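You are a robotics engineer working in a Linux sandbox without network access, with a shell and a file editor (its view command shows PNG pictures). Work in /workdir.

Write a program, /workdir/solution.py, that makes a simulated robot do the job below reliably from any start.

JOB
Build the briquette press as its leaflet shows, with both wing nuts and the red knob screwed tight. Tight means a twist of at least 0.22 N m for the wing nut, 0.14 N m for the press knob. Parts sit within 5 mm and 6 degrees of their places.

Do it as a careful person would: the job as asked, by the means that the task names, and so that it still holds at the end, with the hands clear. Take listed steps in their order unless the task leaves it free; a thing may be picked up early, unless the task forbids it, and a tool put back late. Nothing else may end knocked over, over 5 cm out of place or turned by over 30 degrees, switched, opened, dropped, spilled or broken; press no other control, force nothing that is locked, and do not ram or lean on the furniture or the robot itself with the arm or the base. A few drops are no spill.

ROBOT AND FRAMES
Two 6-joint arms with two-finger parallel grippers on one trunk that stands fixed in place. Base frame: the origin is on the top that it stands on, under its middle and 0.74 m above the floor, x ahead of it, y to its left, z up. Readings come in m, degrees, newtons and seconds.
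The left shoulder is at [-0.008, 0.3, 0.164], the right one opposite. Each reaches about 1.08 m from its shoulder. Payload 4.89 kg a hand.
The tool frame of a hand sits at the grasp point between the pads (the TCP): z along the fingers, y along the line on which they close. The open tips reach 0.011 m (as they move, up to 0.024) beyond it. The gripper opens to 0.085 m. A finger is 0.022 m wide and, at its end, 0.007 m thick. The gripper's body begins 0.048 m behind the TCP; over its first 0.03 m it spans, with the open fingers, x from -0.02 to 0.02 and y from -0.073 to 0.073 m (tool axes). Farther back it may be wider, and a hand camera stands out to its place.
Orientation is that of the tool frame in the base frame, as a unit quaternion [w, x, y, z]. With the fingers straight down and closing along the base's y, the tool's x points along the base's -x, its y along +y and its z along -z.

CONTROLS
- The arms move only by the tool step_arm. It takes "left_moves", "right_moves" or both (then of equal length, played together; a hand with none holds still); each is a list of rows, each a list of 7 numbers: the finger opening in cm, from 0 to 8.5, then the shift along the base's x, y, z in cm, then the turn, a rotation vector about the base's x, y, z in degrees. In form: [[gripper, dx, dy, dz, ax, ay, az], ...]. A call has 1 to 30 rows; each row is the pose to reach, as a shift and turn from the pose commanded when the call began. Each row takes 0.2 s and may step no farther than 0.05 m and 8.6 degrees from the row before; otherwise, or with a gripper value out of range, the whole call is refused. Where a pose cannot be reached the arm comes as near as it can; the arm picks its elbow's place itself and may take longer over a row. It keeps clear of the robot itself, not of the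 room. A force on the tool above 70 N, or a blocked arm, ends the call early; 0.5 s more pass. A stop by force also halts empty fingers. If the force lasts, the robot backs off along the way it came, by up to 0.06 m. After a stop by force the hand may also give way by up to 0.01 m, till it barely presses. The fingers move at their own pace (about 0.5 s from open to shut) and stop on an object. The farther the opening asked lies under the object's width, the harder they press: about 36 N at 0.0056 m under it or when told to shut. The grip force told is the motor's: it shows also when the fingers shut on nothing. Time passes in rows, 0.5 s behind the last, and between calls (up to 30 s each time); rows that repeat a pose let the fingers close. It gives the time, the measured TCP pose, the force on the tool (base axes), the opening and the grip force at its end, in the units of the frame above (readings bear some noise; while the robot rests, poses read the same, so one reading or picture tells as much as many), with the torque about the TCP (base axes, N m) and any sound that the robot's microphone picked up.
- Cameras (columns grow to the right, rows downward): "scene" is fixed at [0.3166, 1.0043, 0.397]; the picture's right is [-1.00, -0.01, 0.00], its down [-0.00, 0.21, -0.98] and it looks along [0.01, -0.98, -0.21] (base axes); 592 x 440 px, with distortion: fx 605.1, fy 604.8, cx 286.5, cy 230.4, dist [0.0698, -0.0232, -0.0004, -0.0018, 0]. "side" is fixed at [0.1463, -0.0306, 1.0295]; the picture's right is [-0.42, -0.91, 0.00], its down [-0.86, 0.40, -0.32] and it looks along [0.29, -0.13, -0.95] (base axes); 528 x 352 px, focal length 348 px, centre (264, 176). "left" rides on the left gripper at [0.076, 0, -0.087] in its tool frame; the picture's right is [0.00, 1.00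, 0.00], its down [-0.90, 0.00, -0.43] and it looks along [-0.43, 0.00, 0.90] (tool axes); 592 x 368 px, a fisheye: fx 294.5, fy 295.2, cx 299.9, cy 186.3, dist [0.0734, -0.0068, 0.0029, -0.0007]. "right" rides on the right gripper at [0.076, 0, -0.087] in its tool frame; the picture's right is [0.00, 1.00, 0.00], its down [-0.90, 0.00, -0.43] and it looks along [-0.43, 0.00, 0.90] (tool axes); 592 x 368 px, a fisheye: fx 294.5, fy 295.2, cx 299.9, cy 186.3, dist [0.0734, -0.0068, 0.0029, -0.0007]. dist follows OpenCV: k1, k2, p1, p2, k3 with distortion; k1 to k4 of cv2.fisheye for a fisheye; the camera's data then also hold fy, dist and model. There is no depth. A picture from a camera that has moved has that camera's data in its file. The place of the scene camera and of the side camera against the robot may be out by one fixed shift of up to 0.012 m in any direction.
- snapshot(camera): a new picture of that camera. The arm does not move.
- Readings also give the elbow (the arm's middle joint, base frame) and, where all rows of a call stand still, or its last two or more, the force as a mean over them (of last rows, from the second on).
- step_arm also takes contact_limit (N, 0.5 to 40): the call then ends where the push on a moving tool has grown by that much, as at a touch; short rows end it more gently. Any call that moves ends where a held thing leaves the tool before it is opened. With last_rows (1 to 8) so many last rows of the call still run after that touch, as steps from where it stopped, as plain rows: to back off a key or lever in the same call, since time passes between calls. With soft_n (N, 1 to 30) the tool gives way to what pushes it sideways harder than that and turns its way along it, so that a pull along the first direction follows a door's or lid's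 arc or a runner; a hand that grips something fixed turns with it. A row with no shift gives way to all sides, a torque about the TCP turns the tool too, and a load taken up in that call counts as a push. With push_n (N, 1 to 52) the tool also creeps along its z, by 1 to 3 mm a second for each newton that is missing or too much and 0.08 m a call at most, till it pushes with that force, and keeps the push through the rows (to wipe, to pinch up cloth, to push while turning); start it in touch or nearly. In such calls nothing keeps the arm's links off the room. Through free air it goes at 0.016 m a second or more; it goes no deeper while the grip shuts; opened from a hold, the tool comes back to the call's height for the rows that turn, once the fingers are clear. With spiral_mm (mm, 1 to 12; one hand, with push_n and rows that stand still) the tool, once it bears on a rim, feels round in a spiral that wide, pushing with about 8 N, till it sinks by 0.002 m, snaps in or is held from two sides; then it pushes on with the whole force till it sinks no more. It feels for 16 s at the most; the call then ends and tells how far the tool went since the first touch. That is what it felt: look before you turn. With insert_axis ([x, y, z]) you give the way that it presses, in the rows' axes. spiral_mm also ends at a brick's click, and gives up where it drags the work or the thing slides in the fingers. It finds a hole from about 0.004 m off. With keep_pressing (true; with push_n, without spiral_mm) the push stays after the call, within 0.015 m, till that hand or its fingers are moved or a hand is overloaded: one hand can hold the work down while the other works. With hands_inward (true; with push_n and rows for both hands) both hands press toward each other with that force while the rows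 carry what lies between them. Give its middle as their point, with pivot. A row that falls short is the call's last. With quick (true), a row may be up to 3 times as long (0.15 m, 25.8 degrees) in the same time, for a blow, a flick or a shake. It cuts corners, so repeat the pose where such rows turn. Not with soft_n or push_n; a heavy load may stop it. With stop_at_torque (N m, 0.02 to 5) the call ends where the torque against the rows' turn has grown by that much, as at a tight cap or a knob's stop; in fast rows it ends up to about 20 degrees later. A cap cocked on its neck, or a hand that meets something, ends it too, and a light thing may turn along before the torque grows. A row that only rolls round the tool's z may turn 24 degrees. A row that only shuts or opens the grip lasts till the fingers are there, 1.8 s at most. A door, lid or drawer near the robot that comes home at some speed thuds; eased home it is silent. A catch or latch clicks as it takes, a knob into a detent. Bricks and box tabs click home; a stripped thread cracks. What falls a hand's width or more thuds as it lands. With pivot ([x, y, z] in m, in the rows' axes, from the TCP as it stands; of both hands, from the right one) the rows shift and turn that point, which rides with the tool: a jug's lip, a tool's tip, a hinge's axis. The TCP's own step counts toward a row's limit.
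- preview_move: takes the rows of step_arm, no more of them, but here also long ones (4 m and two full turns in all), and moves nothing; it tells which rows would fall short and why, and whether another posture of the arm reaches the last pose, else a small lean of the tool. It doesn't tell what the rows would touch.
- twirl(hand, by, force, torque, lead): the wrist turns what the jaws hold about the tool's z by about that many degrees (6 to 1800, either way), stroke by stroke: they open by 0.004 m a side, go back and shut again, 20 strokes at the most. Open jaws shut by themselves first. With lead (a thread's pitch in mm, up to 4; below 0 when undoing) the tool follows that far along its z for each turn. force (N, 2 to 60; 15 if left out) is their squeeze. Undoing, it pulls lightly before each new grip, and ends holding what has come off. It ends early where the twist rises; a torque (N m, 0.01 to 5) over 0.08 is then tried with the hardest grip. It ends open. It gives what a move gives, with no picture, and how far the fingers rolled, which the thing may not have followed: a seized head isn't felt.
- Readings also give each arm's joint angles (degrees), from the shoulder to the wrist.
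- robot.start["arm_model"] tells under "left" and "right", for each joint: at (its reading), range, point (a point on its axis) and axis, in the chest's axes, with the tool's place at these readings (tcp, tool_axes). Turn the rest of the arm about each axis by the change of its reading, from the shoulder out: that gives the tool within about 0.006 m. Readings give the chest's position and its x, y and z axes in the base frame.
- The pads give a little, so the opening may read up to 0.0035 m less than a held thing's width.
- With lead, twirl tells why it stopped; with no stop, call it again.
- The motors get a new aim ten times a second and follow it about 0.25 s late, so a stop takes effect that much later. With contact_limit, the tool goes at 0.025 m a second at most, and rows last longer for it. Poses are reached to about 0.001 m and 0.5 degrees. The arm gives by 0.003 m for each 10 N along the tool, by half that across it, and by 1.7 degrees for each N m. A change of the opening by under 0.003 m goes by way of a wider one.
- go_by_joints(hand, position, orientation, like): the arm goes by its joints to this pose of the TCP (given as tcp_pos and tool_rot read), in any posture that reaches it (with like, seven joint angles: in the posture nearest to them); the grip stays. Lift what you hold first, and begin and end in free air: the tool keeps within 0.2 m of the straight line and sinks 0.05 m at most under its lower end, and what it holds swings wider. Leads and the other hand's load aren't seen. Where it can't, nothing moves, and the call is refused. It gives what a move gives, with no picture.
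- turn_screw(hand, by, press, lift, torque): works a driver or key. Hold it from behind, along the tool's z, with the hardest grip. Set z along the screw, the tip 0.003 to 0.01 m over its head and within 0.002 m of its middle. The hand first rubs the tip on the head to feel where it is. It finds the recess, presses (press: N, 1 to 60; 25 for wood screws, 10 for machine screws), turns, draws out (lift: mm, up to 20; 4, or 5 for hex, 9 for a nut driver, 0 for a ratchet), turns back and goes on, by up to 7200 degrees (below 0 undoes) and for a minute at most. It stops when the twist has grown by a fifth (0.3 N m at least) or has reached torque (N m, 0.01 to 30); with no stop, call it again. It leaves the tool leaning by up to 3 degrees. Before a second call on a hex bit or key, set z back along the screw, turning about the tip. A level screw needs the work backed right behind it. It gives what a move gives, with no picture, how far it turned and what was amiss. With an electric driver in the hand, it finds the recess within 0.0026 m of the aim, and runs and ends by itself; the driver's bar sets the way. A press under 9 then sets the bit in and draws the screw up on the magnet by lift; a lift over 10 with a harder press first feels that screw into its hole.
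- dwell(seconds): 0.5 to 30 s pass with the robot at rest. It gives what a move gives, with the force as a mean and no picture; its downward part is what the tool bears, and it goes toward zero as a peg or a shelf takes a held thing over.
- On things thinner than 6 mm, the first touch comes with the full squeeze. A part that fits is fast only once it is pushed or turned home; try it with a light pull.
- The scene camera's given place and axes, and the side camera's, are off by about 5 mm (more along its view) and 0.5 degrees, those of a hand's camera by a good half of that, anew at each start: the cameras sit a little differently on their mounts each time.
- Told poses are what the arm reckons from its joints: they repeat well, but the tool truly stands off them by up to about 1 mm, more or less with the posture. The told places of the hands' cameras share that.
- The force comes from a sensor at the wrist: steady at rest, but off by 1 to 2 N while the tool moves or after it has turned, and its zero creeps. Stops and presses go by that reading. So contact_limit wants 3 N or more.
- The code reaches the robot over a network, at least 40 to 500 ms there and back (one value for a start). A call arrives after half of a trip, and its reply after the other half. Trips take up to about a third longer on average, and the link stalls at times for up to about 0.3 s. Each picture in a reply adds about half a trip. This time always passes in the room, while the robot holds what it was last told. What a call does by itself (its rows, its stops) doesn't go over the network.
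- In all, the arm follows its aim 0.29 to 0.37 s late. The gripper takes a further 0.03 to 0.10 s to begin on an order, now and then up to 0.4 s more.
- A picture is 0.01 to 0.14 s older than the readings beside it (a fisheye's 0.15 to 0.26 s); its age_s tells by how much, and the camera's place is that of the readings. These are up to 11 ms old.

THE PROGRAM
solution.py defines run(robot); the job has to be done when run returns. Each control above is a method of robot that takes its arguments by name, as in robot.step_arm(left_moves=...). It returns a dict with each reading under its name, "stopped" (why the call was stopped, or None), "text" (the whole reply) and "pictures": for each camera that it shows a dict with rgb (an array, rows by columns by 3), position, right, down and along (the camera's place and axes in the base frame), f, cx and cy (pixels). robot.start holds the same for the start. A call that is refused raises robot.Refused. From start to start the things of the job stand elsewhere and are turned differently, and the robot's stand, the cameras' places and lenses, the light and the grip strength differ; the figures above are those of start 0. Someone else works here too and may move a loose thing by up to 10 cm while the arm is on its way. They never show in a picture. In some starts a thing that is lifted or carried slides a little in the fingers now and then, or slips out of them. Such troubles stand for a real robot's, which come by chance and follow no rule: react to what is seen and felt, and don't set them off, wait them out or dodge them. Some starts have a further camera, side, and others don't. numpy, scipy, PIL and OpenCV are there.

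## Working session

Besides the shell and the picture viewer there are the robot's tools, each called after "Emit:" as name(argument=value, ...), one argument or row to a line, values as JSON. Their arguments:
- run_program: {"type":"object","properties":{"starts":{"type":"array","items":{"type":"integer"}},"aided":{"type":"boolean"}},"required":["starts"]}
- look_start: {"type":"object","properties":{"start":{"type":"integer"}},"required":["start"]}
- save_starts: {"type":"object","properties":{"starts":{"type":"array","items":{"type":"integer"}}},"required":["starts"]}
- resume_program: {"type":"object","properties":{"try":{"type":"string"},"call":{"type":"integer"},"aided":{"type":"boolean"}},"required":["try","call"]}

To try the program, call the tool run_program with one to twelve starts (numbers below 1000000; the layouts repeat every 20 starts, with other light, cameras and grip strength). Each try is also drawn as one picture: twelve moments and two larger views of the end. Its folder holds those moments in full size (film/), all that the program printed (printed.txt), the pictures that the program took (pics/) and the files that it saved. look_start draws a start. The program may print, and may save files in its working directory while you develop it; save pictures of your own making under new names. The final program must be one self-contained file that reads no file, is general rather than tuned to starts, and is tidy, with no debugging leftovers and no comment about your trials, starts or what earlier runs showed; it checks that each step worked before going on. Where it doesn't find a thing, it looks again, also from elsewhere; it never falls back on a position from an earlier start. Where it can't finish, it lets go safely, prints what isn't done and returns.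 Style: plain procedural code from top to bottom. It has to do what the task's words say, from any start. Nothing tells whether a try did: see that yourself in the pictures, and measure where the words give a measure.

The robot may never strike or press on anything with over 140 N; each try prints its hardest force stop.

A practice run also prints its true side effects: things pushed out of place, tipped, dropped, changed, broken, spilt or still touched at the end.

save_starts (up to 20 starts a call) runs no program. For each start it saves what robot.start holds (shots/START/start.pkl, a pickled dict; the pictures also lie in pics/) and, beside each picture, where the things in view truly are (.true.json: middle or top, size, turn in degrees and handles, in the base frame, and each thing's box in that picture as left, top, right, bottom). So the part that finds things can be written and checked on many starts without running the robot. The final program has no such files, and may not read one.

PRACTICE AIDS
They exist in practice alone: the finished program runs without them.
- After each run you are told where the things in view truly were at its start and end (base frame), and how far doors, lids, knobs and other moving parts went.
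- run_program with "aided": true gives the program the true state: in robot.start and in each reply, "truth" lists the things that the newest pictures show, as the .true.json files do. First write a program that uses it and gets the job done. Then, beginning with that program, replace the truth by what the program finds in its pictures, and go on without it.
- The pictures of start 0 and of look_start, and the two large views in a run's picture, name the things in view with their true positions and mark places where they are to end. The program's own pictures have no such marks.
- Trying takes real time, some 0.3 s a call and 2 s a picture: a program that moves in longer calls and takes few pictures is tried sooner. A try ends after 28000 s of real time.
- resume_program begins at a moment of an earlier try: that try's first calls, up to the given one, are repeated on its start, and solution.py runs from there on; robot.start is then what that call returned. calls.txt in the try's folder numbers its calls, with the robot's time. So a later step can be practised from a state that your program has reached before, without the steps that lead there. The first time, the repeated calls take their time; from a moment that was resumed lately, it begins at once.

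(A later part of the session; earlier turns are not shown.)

```bash
cd /workdir && ls && cat build.sh && awk 'length>120 {print FILENAME": "FNR}' src/*.py; wc -l src/*.py
```

```text
a.py
ba.py
build.sh
calls.py
cam.py
col.py
crop.py
dev.py
ed.py
exp.py
exp_fall.py
exp_nut.py
inject.py
layouts.py
lib0.py
meas.pkl
meas.py
mkworld.py
pics
runs
sheet.py
shots
show.py
solution.py
src
src_v019
src_v022
src_v023
src_v027
src_v029
start0
t_aug.py
t_bar.py
t_bar2.py
t_body.py
t_cast.py
t_close.py
t_crop.py
t_disc.py
t_drop.py
t_end.py
t_ext.py
t_fall.py
t_fallpic.py
t_ld2.py
t_load.py
t_low.py
t_mem.py
t_noise.py
t_nut.py
t_pin.py
t_pin2.py
t_pinpic.py
t_pipe.py
t_plan.py
t_rays.py
t_rays2.py
t_replay.py
t_shelf.py
t_shelf2.py
t_show.py
t_stat.py
t_survey.py
t_sv.py
t_synth.py
t_tumble.py
t_tw.py
t_why.py
t_wing.py
tail.py
v
z2.py
zoom.py
#!/bin/sh
cd /workdir; cat src/[1-8]_*.py > solution.py; [ "$1" = final ] || cat tail.py $1 >> solution.py; python -c "import ast;ast.parse(open('solution.py').read())"
  292 src/1_geometry.py
  472 src/2_seeing.py
  137 src/3_room.py
  252 src/4_planning.py
  324 src/5_moving.py
  244 src/6_handling.py
  159 src/7_job.py
 1880 total
```

```bash
cd /workdir && ./build.sh final && cat src/1_geometry.py src/3_room.py
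```

```text
"""Builds the briquette press in the order of its leaflet.

The hand cameras find the parts by colour and outline. Each part is looked at again before it
is gripped, while it is held over its place, and after it has been let go.
Poses are 4 x 4 matrices in the base frame. Lengths are in metres and angles in degrees;
the shape tables alone are in millimetres.
"""
from itertools import islice, product

import cv2
import numpy as np
from numpy.linalg import inv, norm
from scipy.ndimage import maximum_filter1d
from scipy.spatial import cKDTree
from scipy.spatial.transform import Rotation

MM = 0.001
UP = np.array([0.0, 0.0, 1.0])


# ---------------------------------------------------------------- poses

def shift(x=0.0, y=0.0, z=0.0):
    pose = np.eye(4)
    pose[:3, 3] = x, y, z
    return pose


def turn(x=0.0, y=0.0, z=0.0):
    """The turn by a rotation vector."""
    pose = np.eye(4)
    pose[:3, :3] = cv2.Rodrigues(np.radians([x, y, z]).astype(float))[0]
    return pose


def turn_about(point, vector):
    return shift(*point) @ turn(*vector) @ shift(*-np.asarray(point))


def turn_between(first, second):
    """The rotation vector that takes the first pose to the second."""
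    return Rotation.from_matrix(second[:3, :3] @ first[:3, :3].T).as_rotvec(degrees=True)


def apply(pose, points):
    return np.asarray(points) @ pose[:3, :3].T + pose[:3, 3]


def wrap(angle):
    return (angle + 180) % 360 - 180


def lean_of(direction):
    """The rotation vector that takes the vertical to this direction."""
    axis = np.cross(UP, direction)
    return axis / max(norm(axis), 1e-9) * np.degrees(np.arctan2(norm(axis), direction[2]))


def tilt_of(pose):
    return np.degrees(np.arccos(np.clip(pose[2, 2], -1, 1)))


def yaw_of(pose):
    """The turn about the vertical that is left when the pose's lean is taken out."""
    level = turn(*-lean_of(pose[:3, 2])) @ pose
    return np.degrees(np.arctan2(level[1, 0], level[0, 0]))


# ---------------------------------------------------------------- solids

def circle(centre, radius, spacing):
    """Points on a level circle, and its tangents there."""
    angles = np.linspace(0, 2 * np.pi, max(12, int(2 * np.pi * radius / spacing)), endpoint=False)
    outward = np.c_[np.cos(angles), np.sin(angles), 0 * angles]
    return centre + radius * outward, np.cross(UP, outward)


def segment(start, end, spacing):
    """Points inside a straight edge, and its tangents there."""
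    along = np.subtract(end, start)
    count = max(2, int(norm(along) / spacing))
    shares = (np.arange(count)[:, None] + 1) / (count + 1)
    return start + shares * along, np.tile(along / norm(along), (count, 1))


def cylinder(radius, bottom, top, x=0, rims=(True, True)):
    """An upright cylinder; rims tells whether its lower and upper rim show as edges."""
    radius, bottom, top, x = radius * MM, bottom * MM, top * MM, x * MM
    levels = np.linspace(bottom, top, 2 + int((top - bottom) / 0.008))
    return {"radius": radius, "x": x, "axis": 2, "span": (bottom, top),
            "planes": np.array([[0, 0, -1, -bottom], [0, 0, 1, top]]),
            "edges": [circle([x, 0, z], radius, 0.003) for z, shows in zip((bottom, top), rims) if shows],
            "skin": np.vstack([circle([x, 0, z], radius, 0.008)[0] for z in levels])}


def prism(corners, half_width, y=0):
    """A convex outline in x and z, drawn out along y."""
    corners = np.array(corners) * MM
    span = (y - half_width) * MM, (y + half_width) * MM
    planes, edges, skin = [[0, -1, 0, -span[0]], [0, 1, 0, span[1]]], [], []
    for first, second in zip(corners, np.roll(corners, -1, axis=0)):
        normal = np.array([second[1] - first[1], first[0] - second[0]]) / norm(second - first)
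        normal *= np.sign(normal @ (first - corners.mean(axis=0)))
        planes.append([normal[0], 0, normal[1], normal @ first])
        edges.append(segment([first[0], span[0], first[1]], [first[0], span[1], first[1]], 0.004))
        edges += [segment([first[0], side, first[1]], [second[0], side, second[1]], 0.005) for side in span]
        skin += [[x, side, z]
                 for x, z in np.linspace(first, second, 1 + int(norm(second - first) / 0.007), endpoint=False)
                 for side in np.linspace(*span, 2 + min(int(half_width / 4), 10))]
    return {"axis": 1, "span": span, "planes": np.array(planes), "edges": edges, "skin": np.array(skin)}


def box(half_length, half_width, bottom, top, x=0, y=0):
    left, right = x - half_length, x + half_length
    return prism([(left, bottom), (right, bottom), (right, top), (left, top)], half_width, y)


def mirrored(corners, half_width):
    return [prism([(side * x, z) for x, z in corners], half_width) for side in (1, -1)]


def distance_to_solids(solids, points):
    """Signed distance of points, given in the solids' own frame."""
    nearest = np.full(points.shape[:-1], np.inf)
    for solid in solids:
        if "radius" in solid:
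            across = np.hypot(points[..., 0] - solid["x"], points[..., 1]) - solid["radius"]
        else:
            across = (points @ solid["planes"][2:, :3].T - solid["planes"][2:, 3]).max(axis=-1)
        coordinate = points[..., solid["axis"]]
        along = np.maximum(solid["span"][0] - coordinate, coordinate - solid["span"][1])
        outside = np.hypot(np.maximum(across, 0), np.maximum(along, 0))
        nearest = np.minimum(nearest, outside + np.minimum(np.maximum(across, along), 0))
    return nearest


def blocks_sight(solid, points, eye):
    """Which of the lines from the points to the eye pass through the solid."""
    graze = 0.0003
    rays = eye - points
    rates = rays @ solid["planes"][:, :3].T + 1e-12
    crossings = (solid["planes"][:, 3] - graze - points @ solid["planes"][:, :3].T) / rates
    enter = np.where(rates < 0, crossings, 0).max(axis=1, initial=0)
    leave = np.where(rates > 0, crossings, 1).min(axis=1, initial=1)
    if "radius" in solid:
        offsets = points[:, :2] - [solid["x"], 0]
        squares = (rays[:, :2] ** 2).sum(axis=1) + 1e-12
        closest = -(offsets * rays[:, :2]).sum(axis=1) / squares
        excess = ((offsets ** 2).sum(axis=1) - (solid["radius"] - graze) ** 2) / squares
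        half_chord = np.sqrt(np.maximum(closest ** 2 - excess, 0))
        enter, leave = np.maximum(enter, closest - half_chord), np.minimum(leave, closest + half_chord)
    return enter < leave


def beside_holes(holes, points):
    beside = np.ones(points.shape[:-1], bool)
    for x, radius, _, dark in holes:
        if not dark:
            beside &= np.hypot(points[..., 0] - x * MM, points[..., 1]) > radius * MM
    return beside


def is_inside(form, points):
    return (distance_to_solids(form["solids"], points) < 0) & beside_holes(form["holes"], points)


def shape(solids, colour=None, holes=()):
    """Solids with what is needed to see and avoid them. A hole is (x, radius, z, dark inside)."""
    skin = np.vstack([solid["skin"] for solid in solids])
    low, high = skin.min(axis=0), skin.max(axis=0)
    form = {"solids": solids, "colour": colour, "holes": holes, "skin": skin[beside_holes(holes, skin)],
            "round": all("radius" in solid for solid in solids),
            "middle": (low + high) / 2, "reach": norm(high - low) / 2}
    if colour:
        axes = [np.linspace(a + 1.5 * MM, b - 1.5 * MM, 9) for a, b in zip(low, high)]
        grid = np.stack(np.meshgrid(*axes), axis=-1).reshape(-1, 3)
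        form["core"] = grid[is_inside(form, grid)]
    return form


# Each shape stands on its origin, with its length along x.
BORES = (-64, 0, 64)
POSTS = (-114, 114)
SLOTS = (-44, 0, 44)
WING = [(7.5, 3.3), (15.8, 6.4), (21, 15.5), (20.8, 23.5), (17.2, 26.1), (11.8, 24.3), (7.2, 13)]
LEAFLET = [(4, 68), (220, 68), (220, 350), (150, 350)]
SHAPES = {
    "base": shape([box(135, 42, 0, 24)] + [cylinder(9, 24, 89, x) for x in POSTS]
                  + [cylinder(3.9, 89, 108, x) for x in POSTS], "green", [(x, 5.5, 24, True) for x in BORES]),
    "pin": shape([cylinder(5, 4, 96, rims=(True, False)), cylinder(3, 0, 100, rims=(False, True))], "grey"),
    "disc": shape([cylinder(17.9, 1.6, 13.7), cylinder(16, 0, 14.4, rims=(False, False)),
                   cylinder(16.1, 16, 16.2, rims=(False, True))], "white", [(0, 5.6, z, True) for z in (0, 14.4)]),
    "pipe": shape([cylinder(20.5, 0, 75, rims=(True, False))], "grey", [(0, 18.6, z, True) for z in (0, 75)]),
    "plate": shape([box(132, 29, 0, 10)], "blue",
                   [(x, 21.7, 10, False) for x in BORES] + [(x, 5, 10, False) for x in POSTS]),
    "nut": shape([cylinder(9, 0, 13.8)] + mirrored(WING, 2.4), "brass", [(0, 4.1, z, True) for z in (0, 13.8)]),
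    "plunger": shape([cylinder(17, 0, 100), cylinder(6, 100, 108, rims=(True, False)),
                      cylinder(3.5, 108, 112, rims=(False, False))], "beech", [(0, 5.6, 0, True)]),
    "bar": shape([box(88, 18, 0, 22), cylinder(3.9, 22, 31)], "mahogany"),
    "knob": shape([cylinder(11, 0, 18), cylinder(21, 18, 30), cylinder(15, 30, 35.5, rims=(False, False)),
                   cylinder(8, 35.5, 39, rims=(False, False))], "red", [(0, 4.1, 0, True)]),
    "rack": shape([box(65, 22, 0, 35)], "pine"),
    "rest": shape([box(92, 7, 0, 12)] + [box(6, 38, 0, 12, x) for x in (-92, 92)]),
    "shelf": shape([box(110, 800, 54, 68, x=110), {**prism(LEAFLET, 800), "edges": []}]),
}
# The rolls and spins in which a part can rest. Each but the first can be turned into an earlier one in one grip.
STANCES = {"pin": [(0, 0), (90, 0)], "disc": [(0, 0), (90, 0)], "pipe": [(0, 0), (90, 0)], "plate": [(0, 0)],
           "nut": [(0, 0), (90, 0), (117, 0), (180, 0)], "plunger": [(0, 0), (90, 0)],
           "bar": [(0, 0), (90, 90), (90, 0), (180, 0), (149, 0)], "knob": [(0, 0), (90, 0), (180, 0)]}
# The leaflet's steps: the part, its places along the base, the heights of its foot where it is
# seated and where it first meets the assembly (all in mm), and the loose part that it goes onto.
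STEPS = [("pin", BORES, 4, 24, None), ("disc", BORES, 24, 104, "pin"), ("pipe", BORES, 24, 104, None),
         ("plate", (0,), 89, 108, None), ("nut", POSTS, 99, 108, None), ("plunger", BORES, 40, 104, "pin"),
         ("bar", (0,), 140, 152, "plunger"), ("knob", (0,), 162, 171, "bar")]
SEATS = [{"kind": kind, "pose": shift(x * MM, 0, foot * MM), "entry": entry * MM, "onto": onto}
         for kind, places, foot, entry, onto in STEPS for x in places]


def distance_to(thing, points):
    return distance_to_solids(thing["shape"]["solids"], apply(inv(thing["pose"]), points))


def middle_of(thing):
    return apply(thing["pose"], thing["shape"]["middle"])


def top_of(thing):
    return apply(thing["pose"], 2 * thing["shape"]["middle"])


def skin_of(thing):
    return apply(thing["pose"], thing["shape"]["skin"])


def new_thing(kind, pose):
    return {"kind": kind, "shape": SHAPES[kind], "pose": pose, "seat": None}


def resting(kind, roll, spin):
    """The pose of a part that rests on the bench, spun about its own axis and then rolled about x."""
    pose = turn(x=roll) @ turn(z=spin) @ shift(z=-SHAPES[kind]["middle"][2])
    return shift(z=-apply(pose, SHAPES[kind]["skin"])[:, 2].min()) @ pose


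def move_all(things, motion):
    for thing in things:
        thing["pose"] = motion @ thing["pose"]


def of_kind(things, kind):
    return [thing for thing in things if thing["kind"] == kind]


def without(things, *left_out):
    return [thing for thing in things if not any(thing is other for other in left_out)]


def loose(things, *kinds):
    """The parts of these kinds that are not yet fitted."""
    return [thing for thing in things if thing["kind"] in kinds and not thing["seat"]]


def shelf_edge(things):
    return of_kind(things, "shelf")[0]["pose"][0, 3]


# ---------------------------------------------------------------- the hand's own shape

DOWN = turn(y=180)
HAND_FRAME = DOWN @ turn(z=90)
HAND_SHAPES = {}
FINGER_SOLIDS = 8


def tip_length(opening):
    """How far the fingertips reach beyond the TCP: they swing forward as they close."""
    return np.sqrt(0.057 ** 2 - (opening / 2 - 0.0052) ** 2) - 0.0323


def hand_at(tool, opening):
    """The gripper and its camera, as a thing."""
    span = round(opening / MM)
    if span not in HAND_SHAPES:
        pad, tip = span / 2, -tip_length(span * MM) / MM
        HAND_SHAPES[span] = shape(
            mirrored([(pad, tip), (pad + 7.5, tip), (pad + 7.5, tip + 38), (pad, tip + 38)], 11)
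            + mirrored([(pad + 7, tip + 8), (pad + 14, tip + 18), (pad + 17, tip + 40), (pad + 7, tip + 40)], 8)
            + mirrored([(pad + 1, tip + 39), (pad + 14, tip + 37), (pad + 31, tip + 45), (pad / 5 + 64, 70),
                        (pad / 5 + 62, 92), (7, 80)], 14)
            + mirrored([(pad + 1, tip + 41), (pad + 13, tip + 38), (pad + 15, tip + 48), (20, 80), (7, 76)], 19.5)
            + [box(30, 20, 48, 78), cylinder(44, 76, 150), box(25, 32, 78, 125, y=72)])
    return {"kind": "hand", "shape": HAND_SHAPES[span], "pose": tool @ HAND_FRAME}


# ---------------------------------------------------------------- room to move

UPPER_ARM, FOREARM, WRIST_LINK, TOOL_LENGTH = 0.425, 0.392, 0.1, 0.242
MOST_ROLL = 170
TRUNK = np.array([[0, 0, 0.04, 0.065], [0, 0.04, 0.12, 0.05], [0, -0.04, 0.12, 0.05]])
CRUISING_HEIGHT, LOWEST_CRUISE = 0.245, 0.15
CARRYING_ROOM = 0.012
# How far a part may slide down in the fingers without leaving them.
SLIDE = 0.03


def posture(hand, tool):
    """How the arm stands for this tool pose: whether it reaches it, its wrist's roll, and its
    links before and behind the elbow as balls (x, y, z, radius)."""
    root, offset = hand["root"], hand["offset"]
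    wrist = apply(tool, [0, 0, -TOOL_LENGTH])
    x, y, _ = wrist - root
    heading = np.arctan2(y, x) - np.arcsin(np.clip(offset / np.hypot(x, y), -1, 1))
    ahead = np.array([np.cos(heading), np.sin(heading), 0])
    aside = np.cross(UP, ahead)
    outward = np.cross(tool[:3, 2], aside)
    outward /= norm(outward) + 1e-9
    bend = wrist - WRIST_LINK * outward
    out, high = (bend - root) @ ahead, (bend - root)[2]
    span = np.clip(np.hypot(out, high), 0.135, 0.8)
    pitch = np.arctan2(high, out) + np.arccos((UPPER_ARM ** 2 + span ** 2 - FOREARM ** 2) / (2 * UPPER_ARM * span))
    elbow = root + UPPER_ARM * (np.cos(pitch) * ahead + np.sin(pitch) * UP)
    aside *= offset
    near_links = [(root - 0.15 * UP, root, 0.075), (root, root + 1.15 * aside, 0.066),
                  (root + aside, elbow + aside, 0.046)]
    far_links = [(elbow, bend - aside, 0.04), (bend - 1.2 * aside, bend, 0.05),
                 (bend - 0.02 * outward, wrist, 0.05), (wrist, wrist + 0.06 * tool[:3, 2], 0.042)]
    near, far = [np.vstack([np.linspace([*start, radius], [*end, radius], 2 + int(norm(end - start) / 0.03))
                            for start, end, radius in links]) for links in (near_links, far_links)]
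    roll = np.degrees(np.arctan2(np.cross(outward, tool[:3, 0]) @ tool[:3, 2], -outward @ tool[:3, 0]))
    folded = (norm(far[:, :3] - root, axis=1) - far[:, 3]).min() < 0.105
    reaches = out > 0.06 and not folded and span < 0.8 and abs(roll) < MOST_ROLL
    return {"reaches": reaches, "roll": roll, "near": near, "far": far}


def roll_at(hand, tool):
    return posture(hand, tool)["roll"]


def gap(mover, things, most=0.03):
    """The least distance between one thing and the others, counted up to most."""
    middle, reach = middle_of(mover), mover["shape"]["reach"] + most
    for thing in things:
        if thing["kind"] == "shelf":
            most = min(most, distance_to(thing, skin_of(mover)).min())
        elif norm(middle_of(thing) - middle) < reach + thing["shape"]["reach"]:
            skin = skin_of(thing)
            most = distance_to(mover, skin[norm(skin - middle, axis=1) < reach]).min(initial=most)
    return most


def gap_to_links(thing, balls):
    return (distance_to(thing, balls[:, :3]) - balls[:, 3]).min() - 0.01


def room_at(hand, tool, opening, things, load=None):
    """The room left around the arm, the hand and what it holds; below zero where they collide."""
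    arm = posture(hand, tool)
    if not arm["reaches"]:
        return -1
    movers = [hand_at(tool, opening)]
    if load:
        movers += [{**load["part"], "pose": shift(z=-drop) @ tool @ inv(load["grasp"])}
                   for drop in (0, SLIDE - CARRYING_ROOM)]
    behind_pads = np.vstack([solid["skin"] for solid in movers[0]["shape"]["solids"][4:]])
    gaps = [apply(movers[0]["pose"], behind_pads)[:, 2].min(), (arm["far"][:, 2] - arm["far"][:, 3]).min() - 0.04]
    gaps += [skin_of(mover)[:, 2].min() + 0.005 for mover in movers[2:]]
    body = hand["body"]
    gaps += [min(gap(mover, things), gap_to_links(mover, np.vstack([arm["near"], body]))) for mover in movers]
    gaps.append((norm(arm["far"][:, None, :3] - body[:, :3], axis=2) - arm["far"][:, 3:] - body[:, 3]).min() - 0.01)
    lowest_link = gaps[1] + 0.01
    return min(gaps + [gap_to_links(thing, arm["far"]) for thing in things
                       if middle_of(thing)[2] + thing["shape"]["reach"] > lowest_link])


def raised_to(tool, height):
    return shift(z=max(0, height - tool[2, 3])) @ tool


def overhead(hand, tool):
    """The pose over this one at cruising height, or as high as the arm reaches there."""
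    poses = [raised_to(tool, height) for height in np.linspace(CRUISING_HEIGHT, LOWEST_CRUISE, 10)]
    return max(poses, key=lambda pose: posture(hand, pose)["reaches"])


def backed_off(tool, distance=0.045):
    return tool @ shift(z=-distance)


def room_on_way(hand, tool, opening, things):
    """The least room on the way to a tool pose: down from above, and at last along the fingers."""
    room = np.inf
    for pose in (tool, backed_off(tool, 0.02), backed_off(tool), shift(z=0.035) @ backed_off(tool)):
        room = min(room, room_at(hand, pose, opening, things))
        if room < 0:
            return room
    return room if posture(hand, raised_to(backed_off(tool), LOWEST_CRUISE))["reaches"] else -1


def glide(hand, start, end, stride=0.04, swing=8.0):
    """Poses on the straight way between two tool poses, turning the way that the wrist can."""
    leans = [lean_of(-pose[:3, 2]) for pose in (start, end)]
    yaw = yaw_of(start @ DOWN)
    change = wrap(yaw_of(end @ DOWN) - yaw)
    change += 360 * round((roll_at(hand, end) - roll_at(hand, start) - change) / 360)
    count = 1 + int(max(norm(end[:3, 3] - start[:3, 3]) / stride, (abs(change) + norm(leans[1] - leans[0])) / swing))
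    return [shift(*start[:3, 3] + share * (end[:3, 3] - start[:3, 3]))
            @ turn(*leans[0] + share * (leans[1] - leans[0])) @ turn(z=yaw + share * change) @ DOWN
            for share in np.arange(1, count + 1) / count]


def route(hand, goal, things):
    """The corners of a way for a load that rises once, and no sooner or higher than it must."""
    start = hand["tool"]
    lowest = min(start[2, 3] + SLIDE, goal[2, 3])
    ends = [shift(z=lowest - pose[2, 3]) @ pose for pose in (start, goal)]
    track = ends[:1] + glide(hand, *ends, stride=0.02)
    heights = []
    for tool in track:
        rooms = {}
        for height in np.arange(lowest, lowest + 0.3, 0.015):
            rooms[height] = room_at(hand, raised_to(tool, height), hand["width"], things, hand["load"])
            if rooms[height] > CARRYING_ROOM:
                break
        heights.append(max(rooms, key=lambda height: rooms[height] - 0.02 * height))
    heights = maximum_filter1d(heights, 3)
    highest_ahead = np.maximum.accumulate(np.maximum(heights, goal[2, 3])[::-1])[::-1]
    heights = np.minimum(np.maximum.accumulate(heights), highest_ahead)
    bends = [0, *np.flatnonzero(abs(np.diff(heights, 2)) > MM) + 1, -1]
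    return [raised_to(track[index], heights[index]) for index in bends] + [goal]
```

```bash
cd /workdir && cat src/2_seeing.py
```

```text
# ---------------------------------------------------------------- pictures

# Ranges of hue, saturation and lightness, as logarithms relative to the bench's own colour.
COLOURS = {
    "bench": ((-0.09, 0.08), (-0.22, 0.25), (-1.5, 1.0)),
    "green": ((0.5, 9.0), (-9.0, -0.2), (-2.0, 2.0)),
    "blue": ((-0.6, 0.4), (-9.0, -0.95), (-2.0, 2.0)),
    "red": ((-9.0, -0.55), (-0.3, 9.0), (-3.0, 2.0)),
    "brass": ((0.33, 9.0), (-0.15, 9.0), (-2.0, 2.0)),
    "beech": ((0.06, 0.33), (0.08, 0.7), (-1.5, 1.0)),
    "pine": ((0.05, 0.3), (-0.25, 0.3), (-1.0, 1.0)),
    "mahogany": ((-0.5, -0.09), (0.05, 0.9), (-2.0, 0.5)),
    "grey": ((-0.25, 0.25), (-0.95, -0.15), (-3.0, 2.0)),
    "white": ((-0.2, 0.2), (-0.9, -0.25), (0.2, 2.0)),
}
# The share of a part's outline that usually shows as edges, where that is less than most of it.
USUAL_EDGES = {"pin": 0.6, "nut": 0.55, "plunger": 0.7}
UNLIKELY, LIKELY, SURE = 0.25, 0.6, 0.85


def make_view(picture, mount, hand, usual_bench=None):
    """A hand camera's picture with its colours put relative to the bench.
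    Until the bench's usual colour in this camera is known, the picture must show mostly bench."""
    told = shift(*picture["position"])
    axes = np.column_stack([picture["right"], picture["down"], picture["along"]])
    told[:3, :3] = Rotation.from_matrix(axes).as_matrix()
    view = {"told": told, "camera": told @ mount, "hand": hand, "dist": picture["dist"],
            "focal": np.array([picture["f"], picture["fy"]]),
            "centre": np.array([picture["cx"], picture["cy"]]) - 0.5}
    rgb = picture["rgb"].astype(np.float32) + 4
    beside_fingers = np.ones(rgb.shape[:2], np.float32)
    for solid in hand["shape"]["solids"][:FINGER_SOLIDS]:
        pixels = project(view, apply(hand["pose"], solid["skin"]))
        cv2.fillConvexPoly(beside_fingers, cv2.convexHull(pixels.astype(np.int32)), 0)
    view["open"] = np.pad(cv2.erode(beside_fingers, np.ones((21, 21), np.uint8))[3:-3, 3:-3], 3)

    red, green, blue = cv2.split(np.log(cv2.GaussianBlur(rgb, (0, 0), 0.8)))
    ratios = np.dstack([red - green, green - blue, green])
    if usual_bench is None:
        pixels = project(view, area_at(0, 3)[12:57, 12:92])
        usual_bench = np.median(sample(ratios, pixels)[sample(view["open"], pixels) > 0.5], axis=0)
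    wood = ratios[(abs(ratios - usual_bench) < [0.16, 0.2, 0.9]).all(axis=2)]
    bench = np.median(wood, axis=0) if len(wood) > 500 else usual_bench
    warm, yellow, light = cv2.split(ratios - bench)
    rgb /= np.exp([bench[2] + bench[0], bench[2], bench[2] - bench[1]])
    detail = rgb @ np.float32([[1 / 3, 1.5, 0], [1 / 3, -1.5, 1.5], [1 / 3, 0, -1.5]])
    detail = np.dstack([cv2.GaussianBlur(detail[..., k], (0, 0), blur) for k, blur in enumerate((0.6, 1.0, 1.0))])
    return {**view, "bench": bench, "detail": detail, "tones": np.dstack([yellow - 1.15 * warm, yellow + warm, light])}


def project(view, points):
    local = (points - view["camera"][:3, 3]) @ view["camera"][:3, :3]
    off_axis = np.hypot(local[..., 0], local[..., 1]) + 1e-12
    angle = np.arctan2(off_axis, local[..., 2])
    bent = angle * np.polyval([*view["dist"][3::-1], 1], angle * angle)
    return view["centre"] + view["focal"] * local[..., :2] * (bent / off_axis)[..., None]


def in_frame(view, pixels):
    height, width = view["tones"].shape[:2]
    return (pixels[..., 0] > 3) & (pixels[..., 0] < width - 4) & (pixels[..., 1] > 3) & (pixels[..., 1] < height - 4)


def sample(image, pixels, method=cv2.INTER_LINEAR):
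    return cv2.remap(image, pixels.astype(np.float32), None, method, borderMode=cv2.BORDER_REPLICATE)


def colour_mask(tones, colour):
    low, high = np.array(COLOURS[colour]).T
    return cv2.inRange(tones, low, high).astype(np.float32) / 255


def in_sight(view, points, things):
    """Which points lie in the picture with neither the fingers nor one of the things before them."""
    eye = view["camera"][:3, 3]
    seen = in_frame(view, project(view, points))
    rays = (points - eye) / norm(points - eye, axis=1, keepdims=True)
    for thing in [view["hand"]] + things:
        offset = middle_of(thing) - eye
        close = np.flatnonzero(seen & (offset @ offset - (rays @ offset) ** 2 < thing["shape"]["reach"] ** 2))
        if len(close):
            to_thing = inv(thing["pose"])
            local, local_eye = apply(to_thing, points[close]), apply(to_thing, eye)
            for solid in thing["shape"]["solids"][:FINGER_SOLIDS]:
                seen[close] &= ~blocks_sight(solid, local, local_eye)
    return seen


# ---------------------------------------------------------------- fitting outlines

def outline(thing, view, others):
    """The visible edge points of a thing, their tangents, and which of them bound a dark hole."""
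    eye = apply(inv(thing["pose"]), view["camera"][:3, 3])
    edges = []
    for solid in thing["shape"]["solids"]:
        edges += [(*edge, False) for edge in solid["edges"]]
        bottom, top = solid["span"]
        if "radius" in solid and top - bottom > 0.006:
            bearing = np.arctan2(eye[1], eye[0] - solid["x"])
            spread = np.arccos(min(1, solid["radius"] / np.hypot(eye[1], eye[0] - solid["x"])))
            for angle in (bearing - spread, bearing + spread) if spread else ():
                x, y = solid["x"] + solid["radius"] * np.cos(angle), solid["radius"] * np.sin(angle)
                edges.append((*segment([x, y, bottom], [x, y, top], 0.004), False))
    for x, radius, z, dark in thing["shape"]["holes"]:
        edges.append((*circle([x * MM, 0, z * MM], radius * MM, 0.003), dark))
    points = apply(thing["pose"], np.vstack([edge[0] for edge in edges]))
    tangents = np.vstack([edge[1] for edge in edges]) @ thing["pose"][:3, :3].T
    dark = np.concatenate([np.full(len(edge[0]), edge[2]) for edge in edges])
    seen = in_sight(view, points, [thing] + without(others, thing))
    return points[seen], tangents[seen], dark[seen]


def picture_normals(view, points, tangents):
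    pixels = project(view, points)
    along = project(view, points + 1e-4 * tangents) - pixels
    along /= norm(along, axis=-1, keepdims=True) + 1e-12
    return pixels, along[..., ::-1] * [1, -1]


def match_edges(thing, view, others, reach):
    """Seeks the picture's edge within reach pixels of each point of the outline.

    Gives the points, how many pixels off the edges lie, how strong they are, and by how many
    pixels each point moves towards its edge per metre along x, y and z.
    """
    points, tangents, dark = outline(thing, view, others)
    if not len(points):
        return points, np.zeros(0), np.zeros(0), points
    pixels, normals = picture_normals(view, points, tangents)
    steps = np.arange(-reach - 1, reach + 1.01, 0.5)
    lines = pixels[:, None] + normals[:, None] * steps[:, None]
    aside = (normals[:, ::-1] * [1, -1])[:, None]
    # The gleam along a lying pin has sharper edges than the pin itself, so that is sought by tint alone.
    gleams = thing["kind"] == "pin" and abs(thing["pose"][2, 2]) < 0.9
    image, scale = (view["tones"], [0.25, 0.45, 0]) if gleams else (view["detail"], 1)
    profiles = np.mean([sample(image, lines + k * aside, cv2.INTER_CUBIC) for k in (-1.2, 0, 1.2)], axis=0) * scale
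    slopes, steps = profiles[:, 2:] - profiles[:, :-2], steps[2:-2]
    contrast = norm(slopes, axis=2)
    contrast[dark] *= slopes[dark][..., 0] < 0
    before, here, after = contrast[:, :-2], contrast[:, 1:-1], contrast[:, 2:]
    peaks = here * ((here >= before) & (here > after))
    best = np.arange(len(points)), np.argmax(np.sqrt(peaks) * np.exp(-0.7 * (steps / reach) ** 2), axis=1)
    between = (before[best] - after[best]) / (before[best] - 2 * here[best] + after[best] - 1e-9)
    gains = [((project(view, points + step) - pixels) * normals).sum(axis=1) for step in 1e-4 * np.eye(3)]
    return points, steps[best[1]] + 0.25 * np.clip(between, -1, 1), peaks[best], np.column_stack(gains) / 1e-4


def motion_gains(points, gains, pose):
    """Pixels moved per metre along, and per degree about, the axes of the pose."""
    turning = np.radians(np.cross(points - pose[:3, 3], gains))
    return np.hstack([gains @ pose[:3, :3], turning @ pose[:3, :3]])


def nudge(motion):
    return shift(*motion[:3]) @ turn(*motion[3:])


# How far a fit may be expected to move a thing: along x, y, z, then about x, y, z.
STANDING = np.array([0.003, 0.003, 0, 0, 0, 3])
SWAYING = np.array([0.001, 0.001, 0, 1, 1, 0])
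LEVEL = np.array([0.005, 0.005, 0.005, 0, 0, 10])
ASKEW = np.array([0.005, 0.005, 0.005, 10, 10, 10])
FIXED = np.zeros(6)
CAMERA_PLAY = np.array([0.001, 0.001, 0.001, 0.1, 0.1, 0.1])


def fit(groups, views, others, play=STANDING, reaches=(4, 3, 2), axes=np.eye(4), camera_play=FIXED):
    """Moves each group of things as one, and if asked the camera on its mount, till the
    outlines lie on the pictures' edges."""
    motions = np.zeros((len(groups) + 1, 6))
    everything = sum(groups, []) + without(others, *sum(groups, []))
    for reach in reaches:
        normal_matrix, pull = np.eye(motions.size), -motions.ravel()
        pivots = [shift(*middle_of(group[0]) - axes[:3, 3]) @ axes for group in groups]
        for index, group in enumerate(groups):
            columns = np.r_[6 * index:6 * index + 6, motions.size - 6:motions.size]
            for thing, view in product(group, views):
                points, offsets, contrast, gains = match_edges(thing, view, everything, reach)
                weights = np.clip(contrast / 0.05, 0, 1) ** 2 / (1 + (3 * offsets / reach) ** 2)
                rows = np.hstack([motion_gains(points, gains, pivots[index]) * play,
                                  -motion_gains(points, gains, view["camera"]) * camera_play])
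                normal_matrix[np.ix_(columns, columns)] += rows.T @ (rows * weights[:, None])
                pull[columns] += rows.T @ (weights * offsets)
        steps = np.linalg.solve(normal_matrix, pull).reshape(-1, 6)
        motions += steps
        for group, pivot, step in zip(groups, pivots, steps):
            move_all(group, pivot @ nudge(step * play) @ inv(pivot))
        for view in views:
            view["camera"] = view["camera"] @ nudge(steps[-1] * camera_play)


def edge_shares(thing, views, others, motions, upright=1.0):
    """For each small motion of a thing, the share of its outline that then lies along edges.
    What runs up and down the picture counts with the weight upright."""
    total, count = np.zeros(len(motions)), 2
    for view in views:
        points, tangents, _ = outline(thing, view, others)
        if len(points):
            every = 1 + len(points) * len(motions) * len(views) // 200000
            moved = points[::every] @ motions[:, :3, :3].transpose(0, 2, 1) + motions[:, None, :3, 3]
            pixels, normals = project(view, moved), picture_normals(view, points, tangents)[1][::every]
            weights = every * normals ** 2 @ [upright, 1]
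            normals *= max(1.2, MM * view["focal"][0] / norm(middle_of(thing) - view["camera"][:3, 3]))
            across, along = [norm(sample(view["detail"], pixels + step) - sample(view["detail"], pixels - step), axis=2)
                             for step in (normals, normals[:, ::-1] * [1, -1])]
            total += np.clip((across - 2 * along - 0.015) / 0.05, 0, 1) @ weights
            count += weights.sum()
    return total / count


def slides(thing, span, turns, axes=np.eye(4)):
    """Motions of a thing in the x-y plane of the axes, with so many steps of turn about their z."""
    pivot = shift(*middle_of(thing) - axes[:3, 3]) @ axes
    angles = np.arange(-turns, turns + 1) * np.degrees(0.0018 / thing["shape"]["reach"])
    if thing["shape"]["round"] and abs(thing["pose"][:3, 2] @ axes[:3, 2]) > 0.99:
        angles, span = [0], 2 * span
    steps = np.arange(-span, span + 1e-6, 0.0015)
    shifts = np.array([shift(x, y) for x, y in product(steps, steps)])
    return pivot @ np.vstack([shifts @ turn(z=angle) for angle in angles]) @ inv(pivot)


def best_slide(thing, views, others):
    """The small motion on the bench that brings the thing's outline onto the most edges."""
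    motions = slides(thing, 0.009, 3)
    travelled = norm((motions @ thing["pose"])[:, :3, 3] - thing["pose"][:3, 3], axis=1)
    return motions[(edge_shares(thing, views, others, motions) - 10 * travelled / len(views)).argmax()]


def times_seen(thing, views, others):
    """In how many of the views a thing should show, counting one that shows half of it as half."""
    core = apply(thing["pose"], thing["shape"]["core"])
    return sum(in_sight(view, core, without(others, thing)).mean() for view in views)


def colour_share(thing, views, others):
    """The share of a thing's visible body that has its colour."""
    coloured = []
    core = apply(thing["pose"], thing["shape"]["core"])
    for view in views:
        tones = sample(view["tones"], project(view, core[None]), cv2.INTER_NEAREST)
        coloured += list(colour_mask(tones, thing["shape"]["colour"])[0, in_sight(view, core, without(others, thing))])
    return sum(coloured) / (len(coloured) + 2)


def edge_share(thing, views, others, upright=1.0):
    return edge_shares(thing, views, others, np.eye(4)[None], upright)[0]


def likeness(thing, views, others, enough_colour=0.22):
    """How well the pictures agree that the thing is where it is thought to be; about 1 if it is.
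    Little of its own colour is asked for, since the metal parts mirror what is around them."""
    edges = edge_share(thing, views, others) / USUAL_EDGES.get(thing["kind"], 0.8)
    return edges * min(1, colour_share(thing, views, others) / enough_colour)


def pin_down(thing, views, others):
    """Corrects the pose of a thing that is within a centimetre of it; tells whether it is there."""
    thing["pose"] = best_slide(thing, views, others) @ thing["pose"]
    fit([[thing]], views, others)
    return likeness(thing, views, others) > LIKELY


# ---------------------------------------------------------------- searching the bench

CELL = 0.003
AREA = [0, -0.58] + CELL * np.dstack(np.mgrid[:222, :315])
LEVELS = np.arange(0.005, 0.22, 0.008)


def area_at(height, every=1):
    cells = AREA[every // 2::every, every // 2::every]
    return np.dstack([cells, np.full(cells.shape[:2], height)])


def area_pixels(view, height):
    """Where the cells of the area show at this height; every third is projected and the rest filled in."""
    return cv2.resize(project(view, area_at(height, 3)).astype(np.float32), None, fx=3, fy=3)


def colour_votes(views, colour, *heights):
    """For each height and each cell of the area, the share of the views that see this colour there."""
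    counts = np.zeros((len(heights), *AREA.shape), np.float32)
    for view in views:
        ballot = np.dstack([view["open"] * colour_mask(view["tones"], colour), view["open"]])
        for count, height in zip(counts, heights):
            count += sample(ballot, area_pixels(view, height))
    return counts[..., 0] / (counts[..., 1] + 0.3)


def candidates(kind, views, height, others):
    """Poses of a part that stands at this height, the likeliest first: its colour fills it and ends around it."""
    form, stance = SHAPES[kind], shift(z=height)
    yaws = np.arange(0, 1 if form["round"] else 180, 4 if form["reach"] > 0.065 else 10)
    heights = apply(stance, form["core"])[:, 2]
    levels = LEVELS[(LEVELS > heights.min() - MM) & (LEVELS < heights.max() + MM)][::-1]
    levels = levels[::1 + len(levels) // 6]
    votes = colour_votes(views, form["colour"], *levels) ** 2
    half = int(form["reach"] / CELL) + 5
    offsets = CELL * np.arange(-half, half + 1)
    grid = np.stack(np.meshgrid(offsets, offsets, levels, indexing="ij"), axis=-1)
    weights = levels - levels.min() + 0.02
    scores = []
    for yaw in yaws:
        local = apply(inv(turn(z=yaw) @ stance), grid)
        inside = weights * is_inside(form, local)
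        around = weights * (abs(distance_to_solids(form["solids"], local) - 0.007) < 0.005)
        kernel = inside / (inside.sum() + 1e-9) - around / around.sum()
        scores.append(sum(cv2.filter2D(vote, -1, kernel[..., k], borderType=cv2.BORDER_REPLICATE)
                          for k, vote in enumerate(votes)))
    score, best_yaw = np.max(scores, axis=0), np.argmax(scores, axis=0)
    for shelf in of_kind(others, "shelf"):
        score[distance_to(shelf, area_at(0.07)) < 0] *= 0.3
    for clutter in of_kind(others, "clutter"):
        score[cKDTree(skin_of(clutter)[:, :2]).query(AREA, distance_upper_bound=0.01)[0] < 0.01] *= 0.3
    while score.max() > 0.08:
        cell = np.unravel_index(score.argmax(), score.shape)
        yield shift(*AREA[cell]) @ turn(z=yaws[best_yaw[cell]]) @ stance
        score[norm(AREA - AREA[cell], axis=2) < max(0.02, form["reach"] / 3)] = 0


def overlaps(thing, others):
    core = apply(thing["pose"], thing["shape"]["core"])
    return any(is_inside(other["shape"], apply(inv(other["pose"]), core)).mean() > 0.3 for other in others)


def find(kind, count, views, others, heights=(0,)):
    """Up to count parts of a kind that stand at one of these heights, apart from the things already known."""
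    rated = []
    for height in heights:
        guesses = (new_thing(kind, pose) for pose in candidates(kind, views, height, others))
        for thing in islice((guess for guess in guesses if not overlaps(guess, others)), 30):
            sure = [other for rating, other in rated if rating > SURE]
            if len(sure) == count:
                return sure
            if pin_down(thing, views, others + sure) and not overlaps(thing, sure):
                rated.append((likeness(thing, views, others + sure, enough_colour=0.5), thing))
    found = []
    for rating, thing in sorted(rated, key=lambda entry: -entry[0]):
        if rating > LIKELY and len(found) < count and not overlaps(thing, others + found):
            found.append(thing)
    return found


def find_shelf(views):
    """The shelf behind the parts, sought just before the leaflet that stands on it."""
    paper = (colour_votes(views, "white", 0.068)[0] > 0.55).astype(np.uint8)
    paper = cv2.morphologyEx(paper, cv2.MORPH_OPEN, np.ones((1, 25), np.uint8))
    columns = np.flatnonzero(paper.any(axis=0))
    if len(columns) < 60:
        return []
    shelf = new_thing("shelf", shift(np.median(AREA[paper.argmax(axis=0)[columns], columns, 0]) - 0.01))
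    shifts = np.array([shift(x * MM) for x in range(-9, 10)])
    move_all([shelf], shifts[edge_shares(shelf, views, [], shifts).argmax()])
    return [shelf]


def find_clutter(views, things):
    """Where no view shows bare bench and no known thing stands, something low is taken to lie."""
    covered = cv2.morphologyEx((colour_votes(views, "bench", LEVELS[0])[0] < 0.1).astype(np.uint8),
                               cv2.MORPH_OPEN, np.ones((3, 3), np.uint8))
    heights = np.minimum(0.04, 2.5 * CELL * cv2.distanceTransform(covered, cv2.DIST_L2, 3))
    tops = np.dstack([AREA, heights])[::2, ::2][covered[::2, ::2] > 0]
    for thing in things:
        tops = tops[distance_to(thing, tops * [1, 1, 0] + 0.012 * UP) > 0.012]
    tops = tops[sum(in_sight(view, tops * [1, 1, 0], things) for view in views) >= 2]
    skin = np.vstack([tops, tops * [1, 1, 0.3]])
    form = {"solids": [], "colour": None, "holes": (), "skin": skin, "middle": np.zeros(3), "reach": 1}
    return {"kind": "clutter", "shape": form, "pose": np.eye(4), "seat": None}


# ---------------------------------------------------------------- finding what has fallen

def stray_colour(view, colour, things):
    """A picture that is high in small patches of a colour that no known thing accounts for, and
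    low where a part of that colour would show if it were there."""
    covered, known, littered = np.zeros((3, *view["open"].shape), np.float32)
    for thing in things:
        for solid in thing["shape"]["solids"] if thing["shape"]["colour"] else ():
            hull = cv2.convexHull(project(view, apply(thing["pose"], solid["skin"])).round().astype(np.int32))
            cv2.fillConvexPoly(known if thing["shape"]["colour"] == colour else covered, hull, 1)
    shelf_top = area_at(0.068)[AREA[..., 0] > shelf_edge(things)]
    pixels = project(view, np.vstack([shelf_top, skin_of(of_kind(things, "clutter")[0])]))
    littered[tuple(pixels[in_frame(view, pixels)].astype(int).T[::-1])] = 0.8
    unknown = view["open"] * (1 - cv2.dilate(known, np.ones((5, 5), np.uint8)))
    mask = colour_mask(view["tones"], colour)
    stray = mask * (1 - cv2.dilate(littered, np.ones((11, 11), np.uint8))) - (1 - mask) * (1 - 0.6 * covered)
    stray = cv2.GaussianBlur(unknown * stray, (0, 0), 1.5) - cv2.blur(unknown * mask, (101, 101))
    return np.pad(stray[1:-1, 1:-1], 1)


def support(views, points):
    """For each view, its stray colour at these points."""
    return np.array([sample(view["stray"], project(view, points)) for view in views])


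def fill_patches(form, views, poses, play, chance):
    """Shuffles poses of a shape's middle about till it covers as much stray colour as it can; gives the best few."""
    body = form["core"][chance.choice(len(form["core"]), 60)] - form["middle"]
    breadth, scores = inv(np.cov(body.T)), np.full(len(poses), -np.inf)
    for size, kept in ((4, 150), (2, 50), (0.7, 8)):
        for _ in range(25):
            steps = size * play * chance.normal(size=(len(poses), 6)) * chance.random((len(poses), 1))
            tried = poses.copy()
            tried[:, :3, :3] = Rotation.from_rotvec(steps[:, 3:], degrees=True).as_matrix() @ poses[:, :3, :3]
            tried[:, :3, 3] += steps[:, :3]
            points = body @ tried[:, :3, :3].transpose(0, 2, 1)
            tried[:, 2, 3] = np.maximum(tried[:, 2, 3], 1.5 * MM - points[..., 2].min(axis=1))
            eyes = np.array([view["camera"][:3, 3] - tried[:, :3, 3] for view in views])
            eyes = np.einsum("vpi,pij->vpj", eyes, tried[:, :3, :3])
            areas = np.sqrt((eyes @ breadth * eyes).sum(axis=2)) / norm(eyes, axis=2)
            rated = (areas * support(views, points + tried[:, None, :3, 3]).mean(axis=2)).sum(axis=0)
            better = rated > scores
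            poses[better], scores[better] = tried[better], rated[better]
        order = np.argsort(-scores)
        cells = np.c_[poses[:, :3, 3] / 0.012, 3 * poses[:, :3, 2], 3 * poses[:, :3, 0] * (not form["round"])].round()
        best = order[np.sort(np.unique(cells[order], axis=0, return_index=True)[1])[:kept]]
        poses, scores = poses[best], scores[best]
    return poses @ shift(*-form["middle"])


def evidence(part, views, things):
    """How much of a part's outline lies closely on edges, less how much does not."""
    total = 0
    for view in views:
        points, offsets, contrast, _ = match_edges(part, view, things, 3)
        if len(points):
            _, cells, crowds = np.unique(project(view, points) // 4, axis=0, return_inverse=True, return_counts=True)
            total += (np.clip(contrast / 0.06, 0, 1) * np.exp(-offsets ** 2) - 0.35) @ (1 / crowds[cells.ravel()])
    return total * min(1, colour_share(part, views, things) / 0.5) * (not overlaps(part, things))


def settle(kind, pose, play, views, things):
    """A part fitted to the views from this pose on, and laid on the bench if it is close to it."""
    part = new_thing(kind, pose)
    fit([[part]], views, things, play, (7, 5, 3, 2))
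    lowest = skin_of(part)[:, 2].min()
    if lowest < 0.004:
        move_all([part], shift(z=-lowest))
        play = play * [1, 1, 0, 0.2, 0.2, 1]
    fit([[part]], views, things, play, (3, 2))
    return {**part, "evidence": evidence(part, views, things) * (1 if play[3] else 1.15)}


def likeliest(guesses):
    return max(guesses, key=lambda guess: guess["evidence"])


def find_fallen(kind, views, things, around=(0.4, -0.13, 0), radius=0.45):
    """A part that is not among the known things, at any height and slant, as a list."""
    form, chance = SHAPES[kind], np.random.default_rng(len(views))
    views = [{**view, "stray": stray_colour(view, form["colour"], things)} for view in views]
    spots = np.array([area_at(level, 2) for level in LEVELS])
    weights = np.maximum([support(views, layer).sum(axis=0, dtype=float) for layer in spots], 0.01) ** 4
    weights *= norm(spots - around, axis=3) < radius
    spots = chance.choice(spots.reshape(-1, 3), 600, p=weights.ravel() / weights.sum())
    finalists = [settle(kind, part["pose"], STANDING, views, things) for part in find(kind, 1, views, things)]
    for (roll, spin), play in product(STANCES[kind], (LEVEL, ASKEW)):
        poses = np.array([shift(*spot) @ turn(z=chance.uniform(0, 360)) for spot in spots])
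        poses = list(fill_patches(form, views, poses @ turn(x=roll) @ turn(z=spin), play, chance))
        if play is ASKEW:
            poses.append(finalists[-1]["pose"])
        guesses = [settle(kind, pose, play, views, things) for pose in poses]
        for step in 0.7 * play * chance.normal(size=(8, 6)):
            best = likeliest(guesses)
            kick = shift(*step[:3]) @ turn_about(middle_of(best), step[3:])
            guesses.append(settle(kind, kick @ best["pose"], play, views, things))
        finalists.append(likeliest(guesses))
    finalists = [part for part in finalists if norm(middle_of(part) - around) < radius
                 and part["evidence"] > 8 and likeness(part, views, things) > LIKELY]
    return finalists and [likeliest(finalists)]
```

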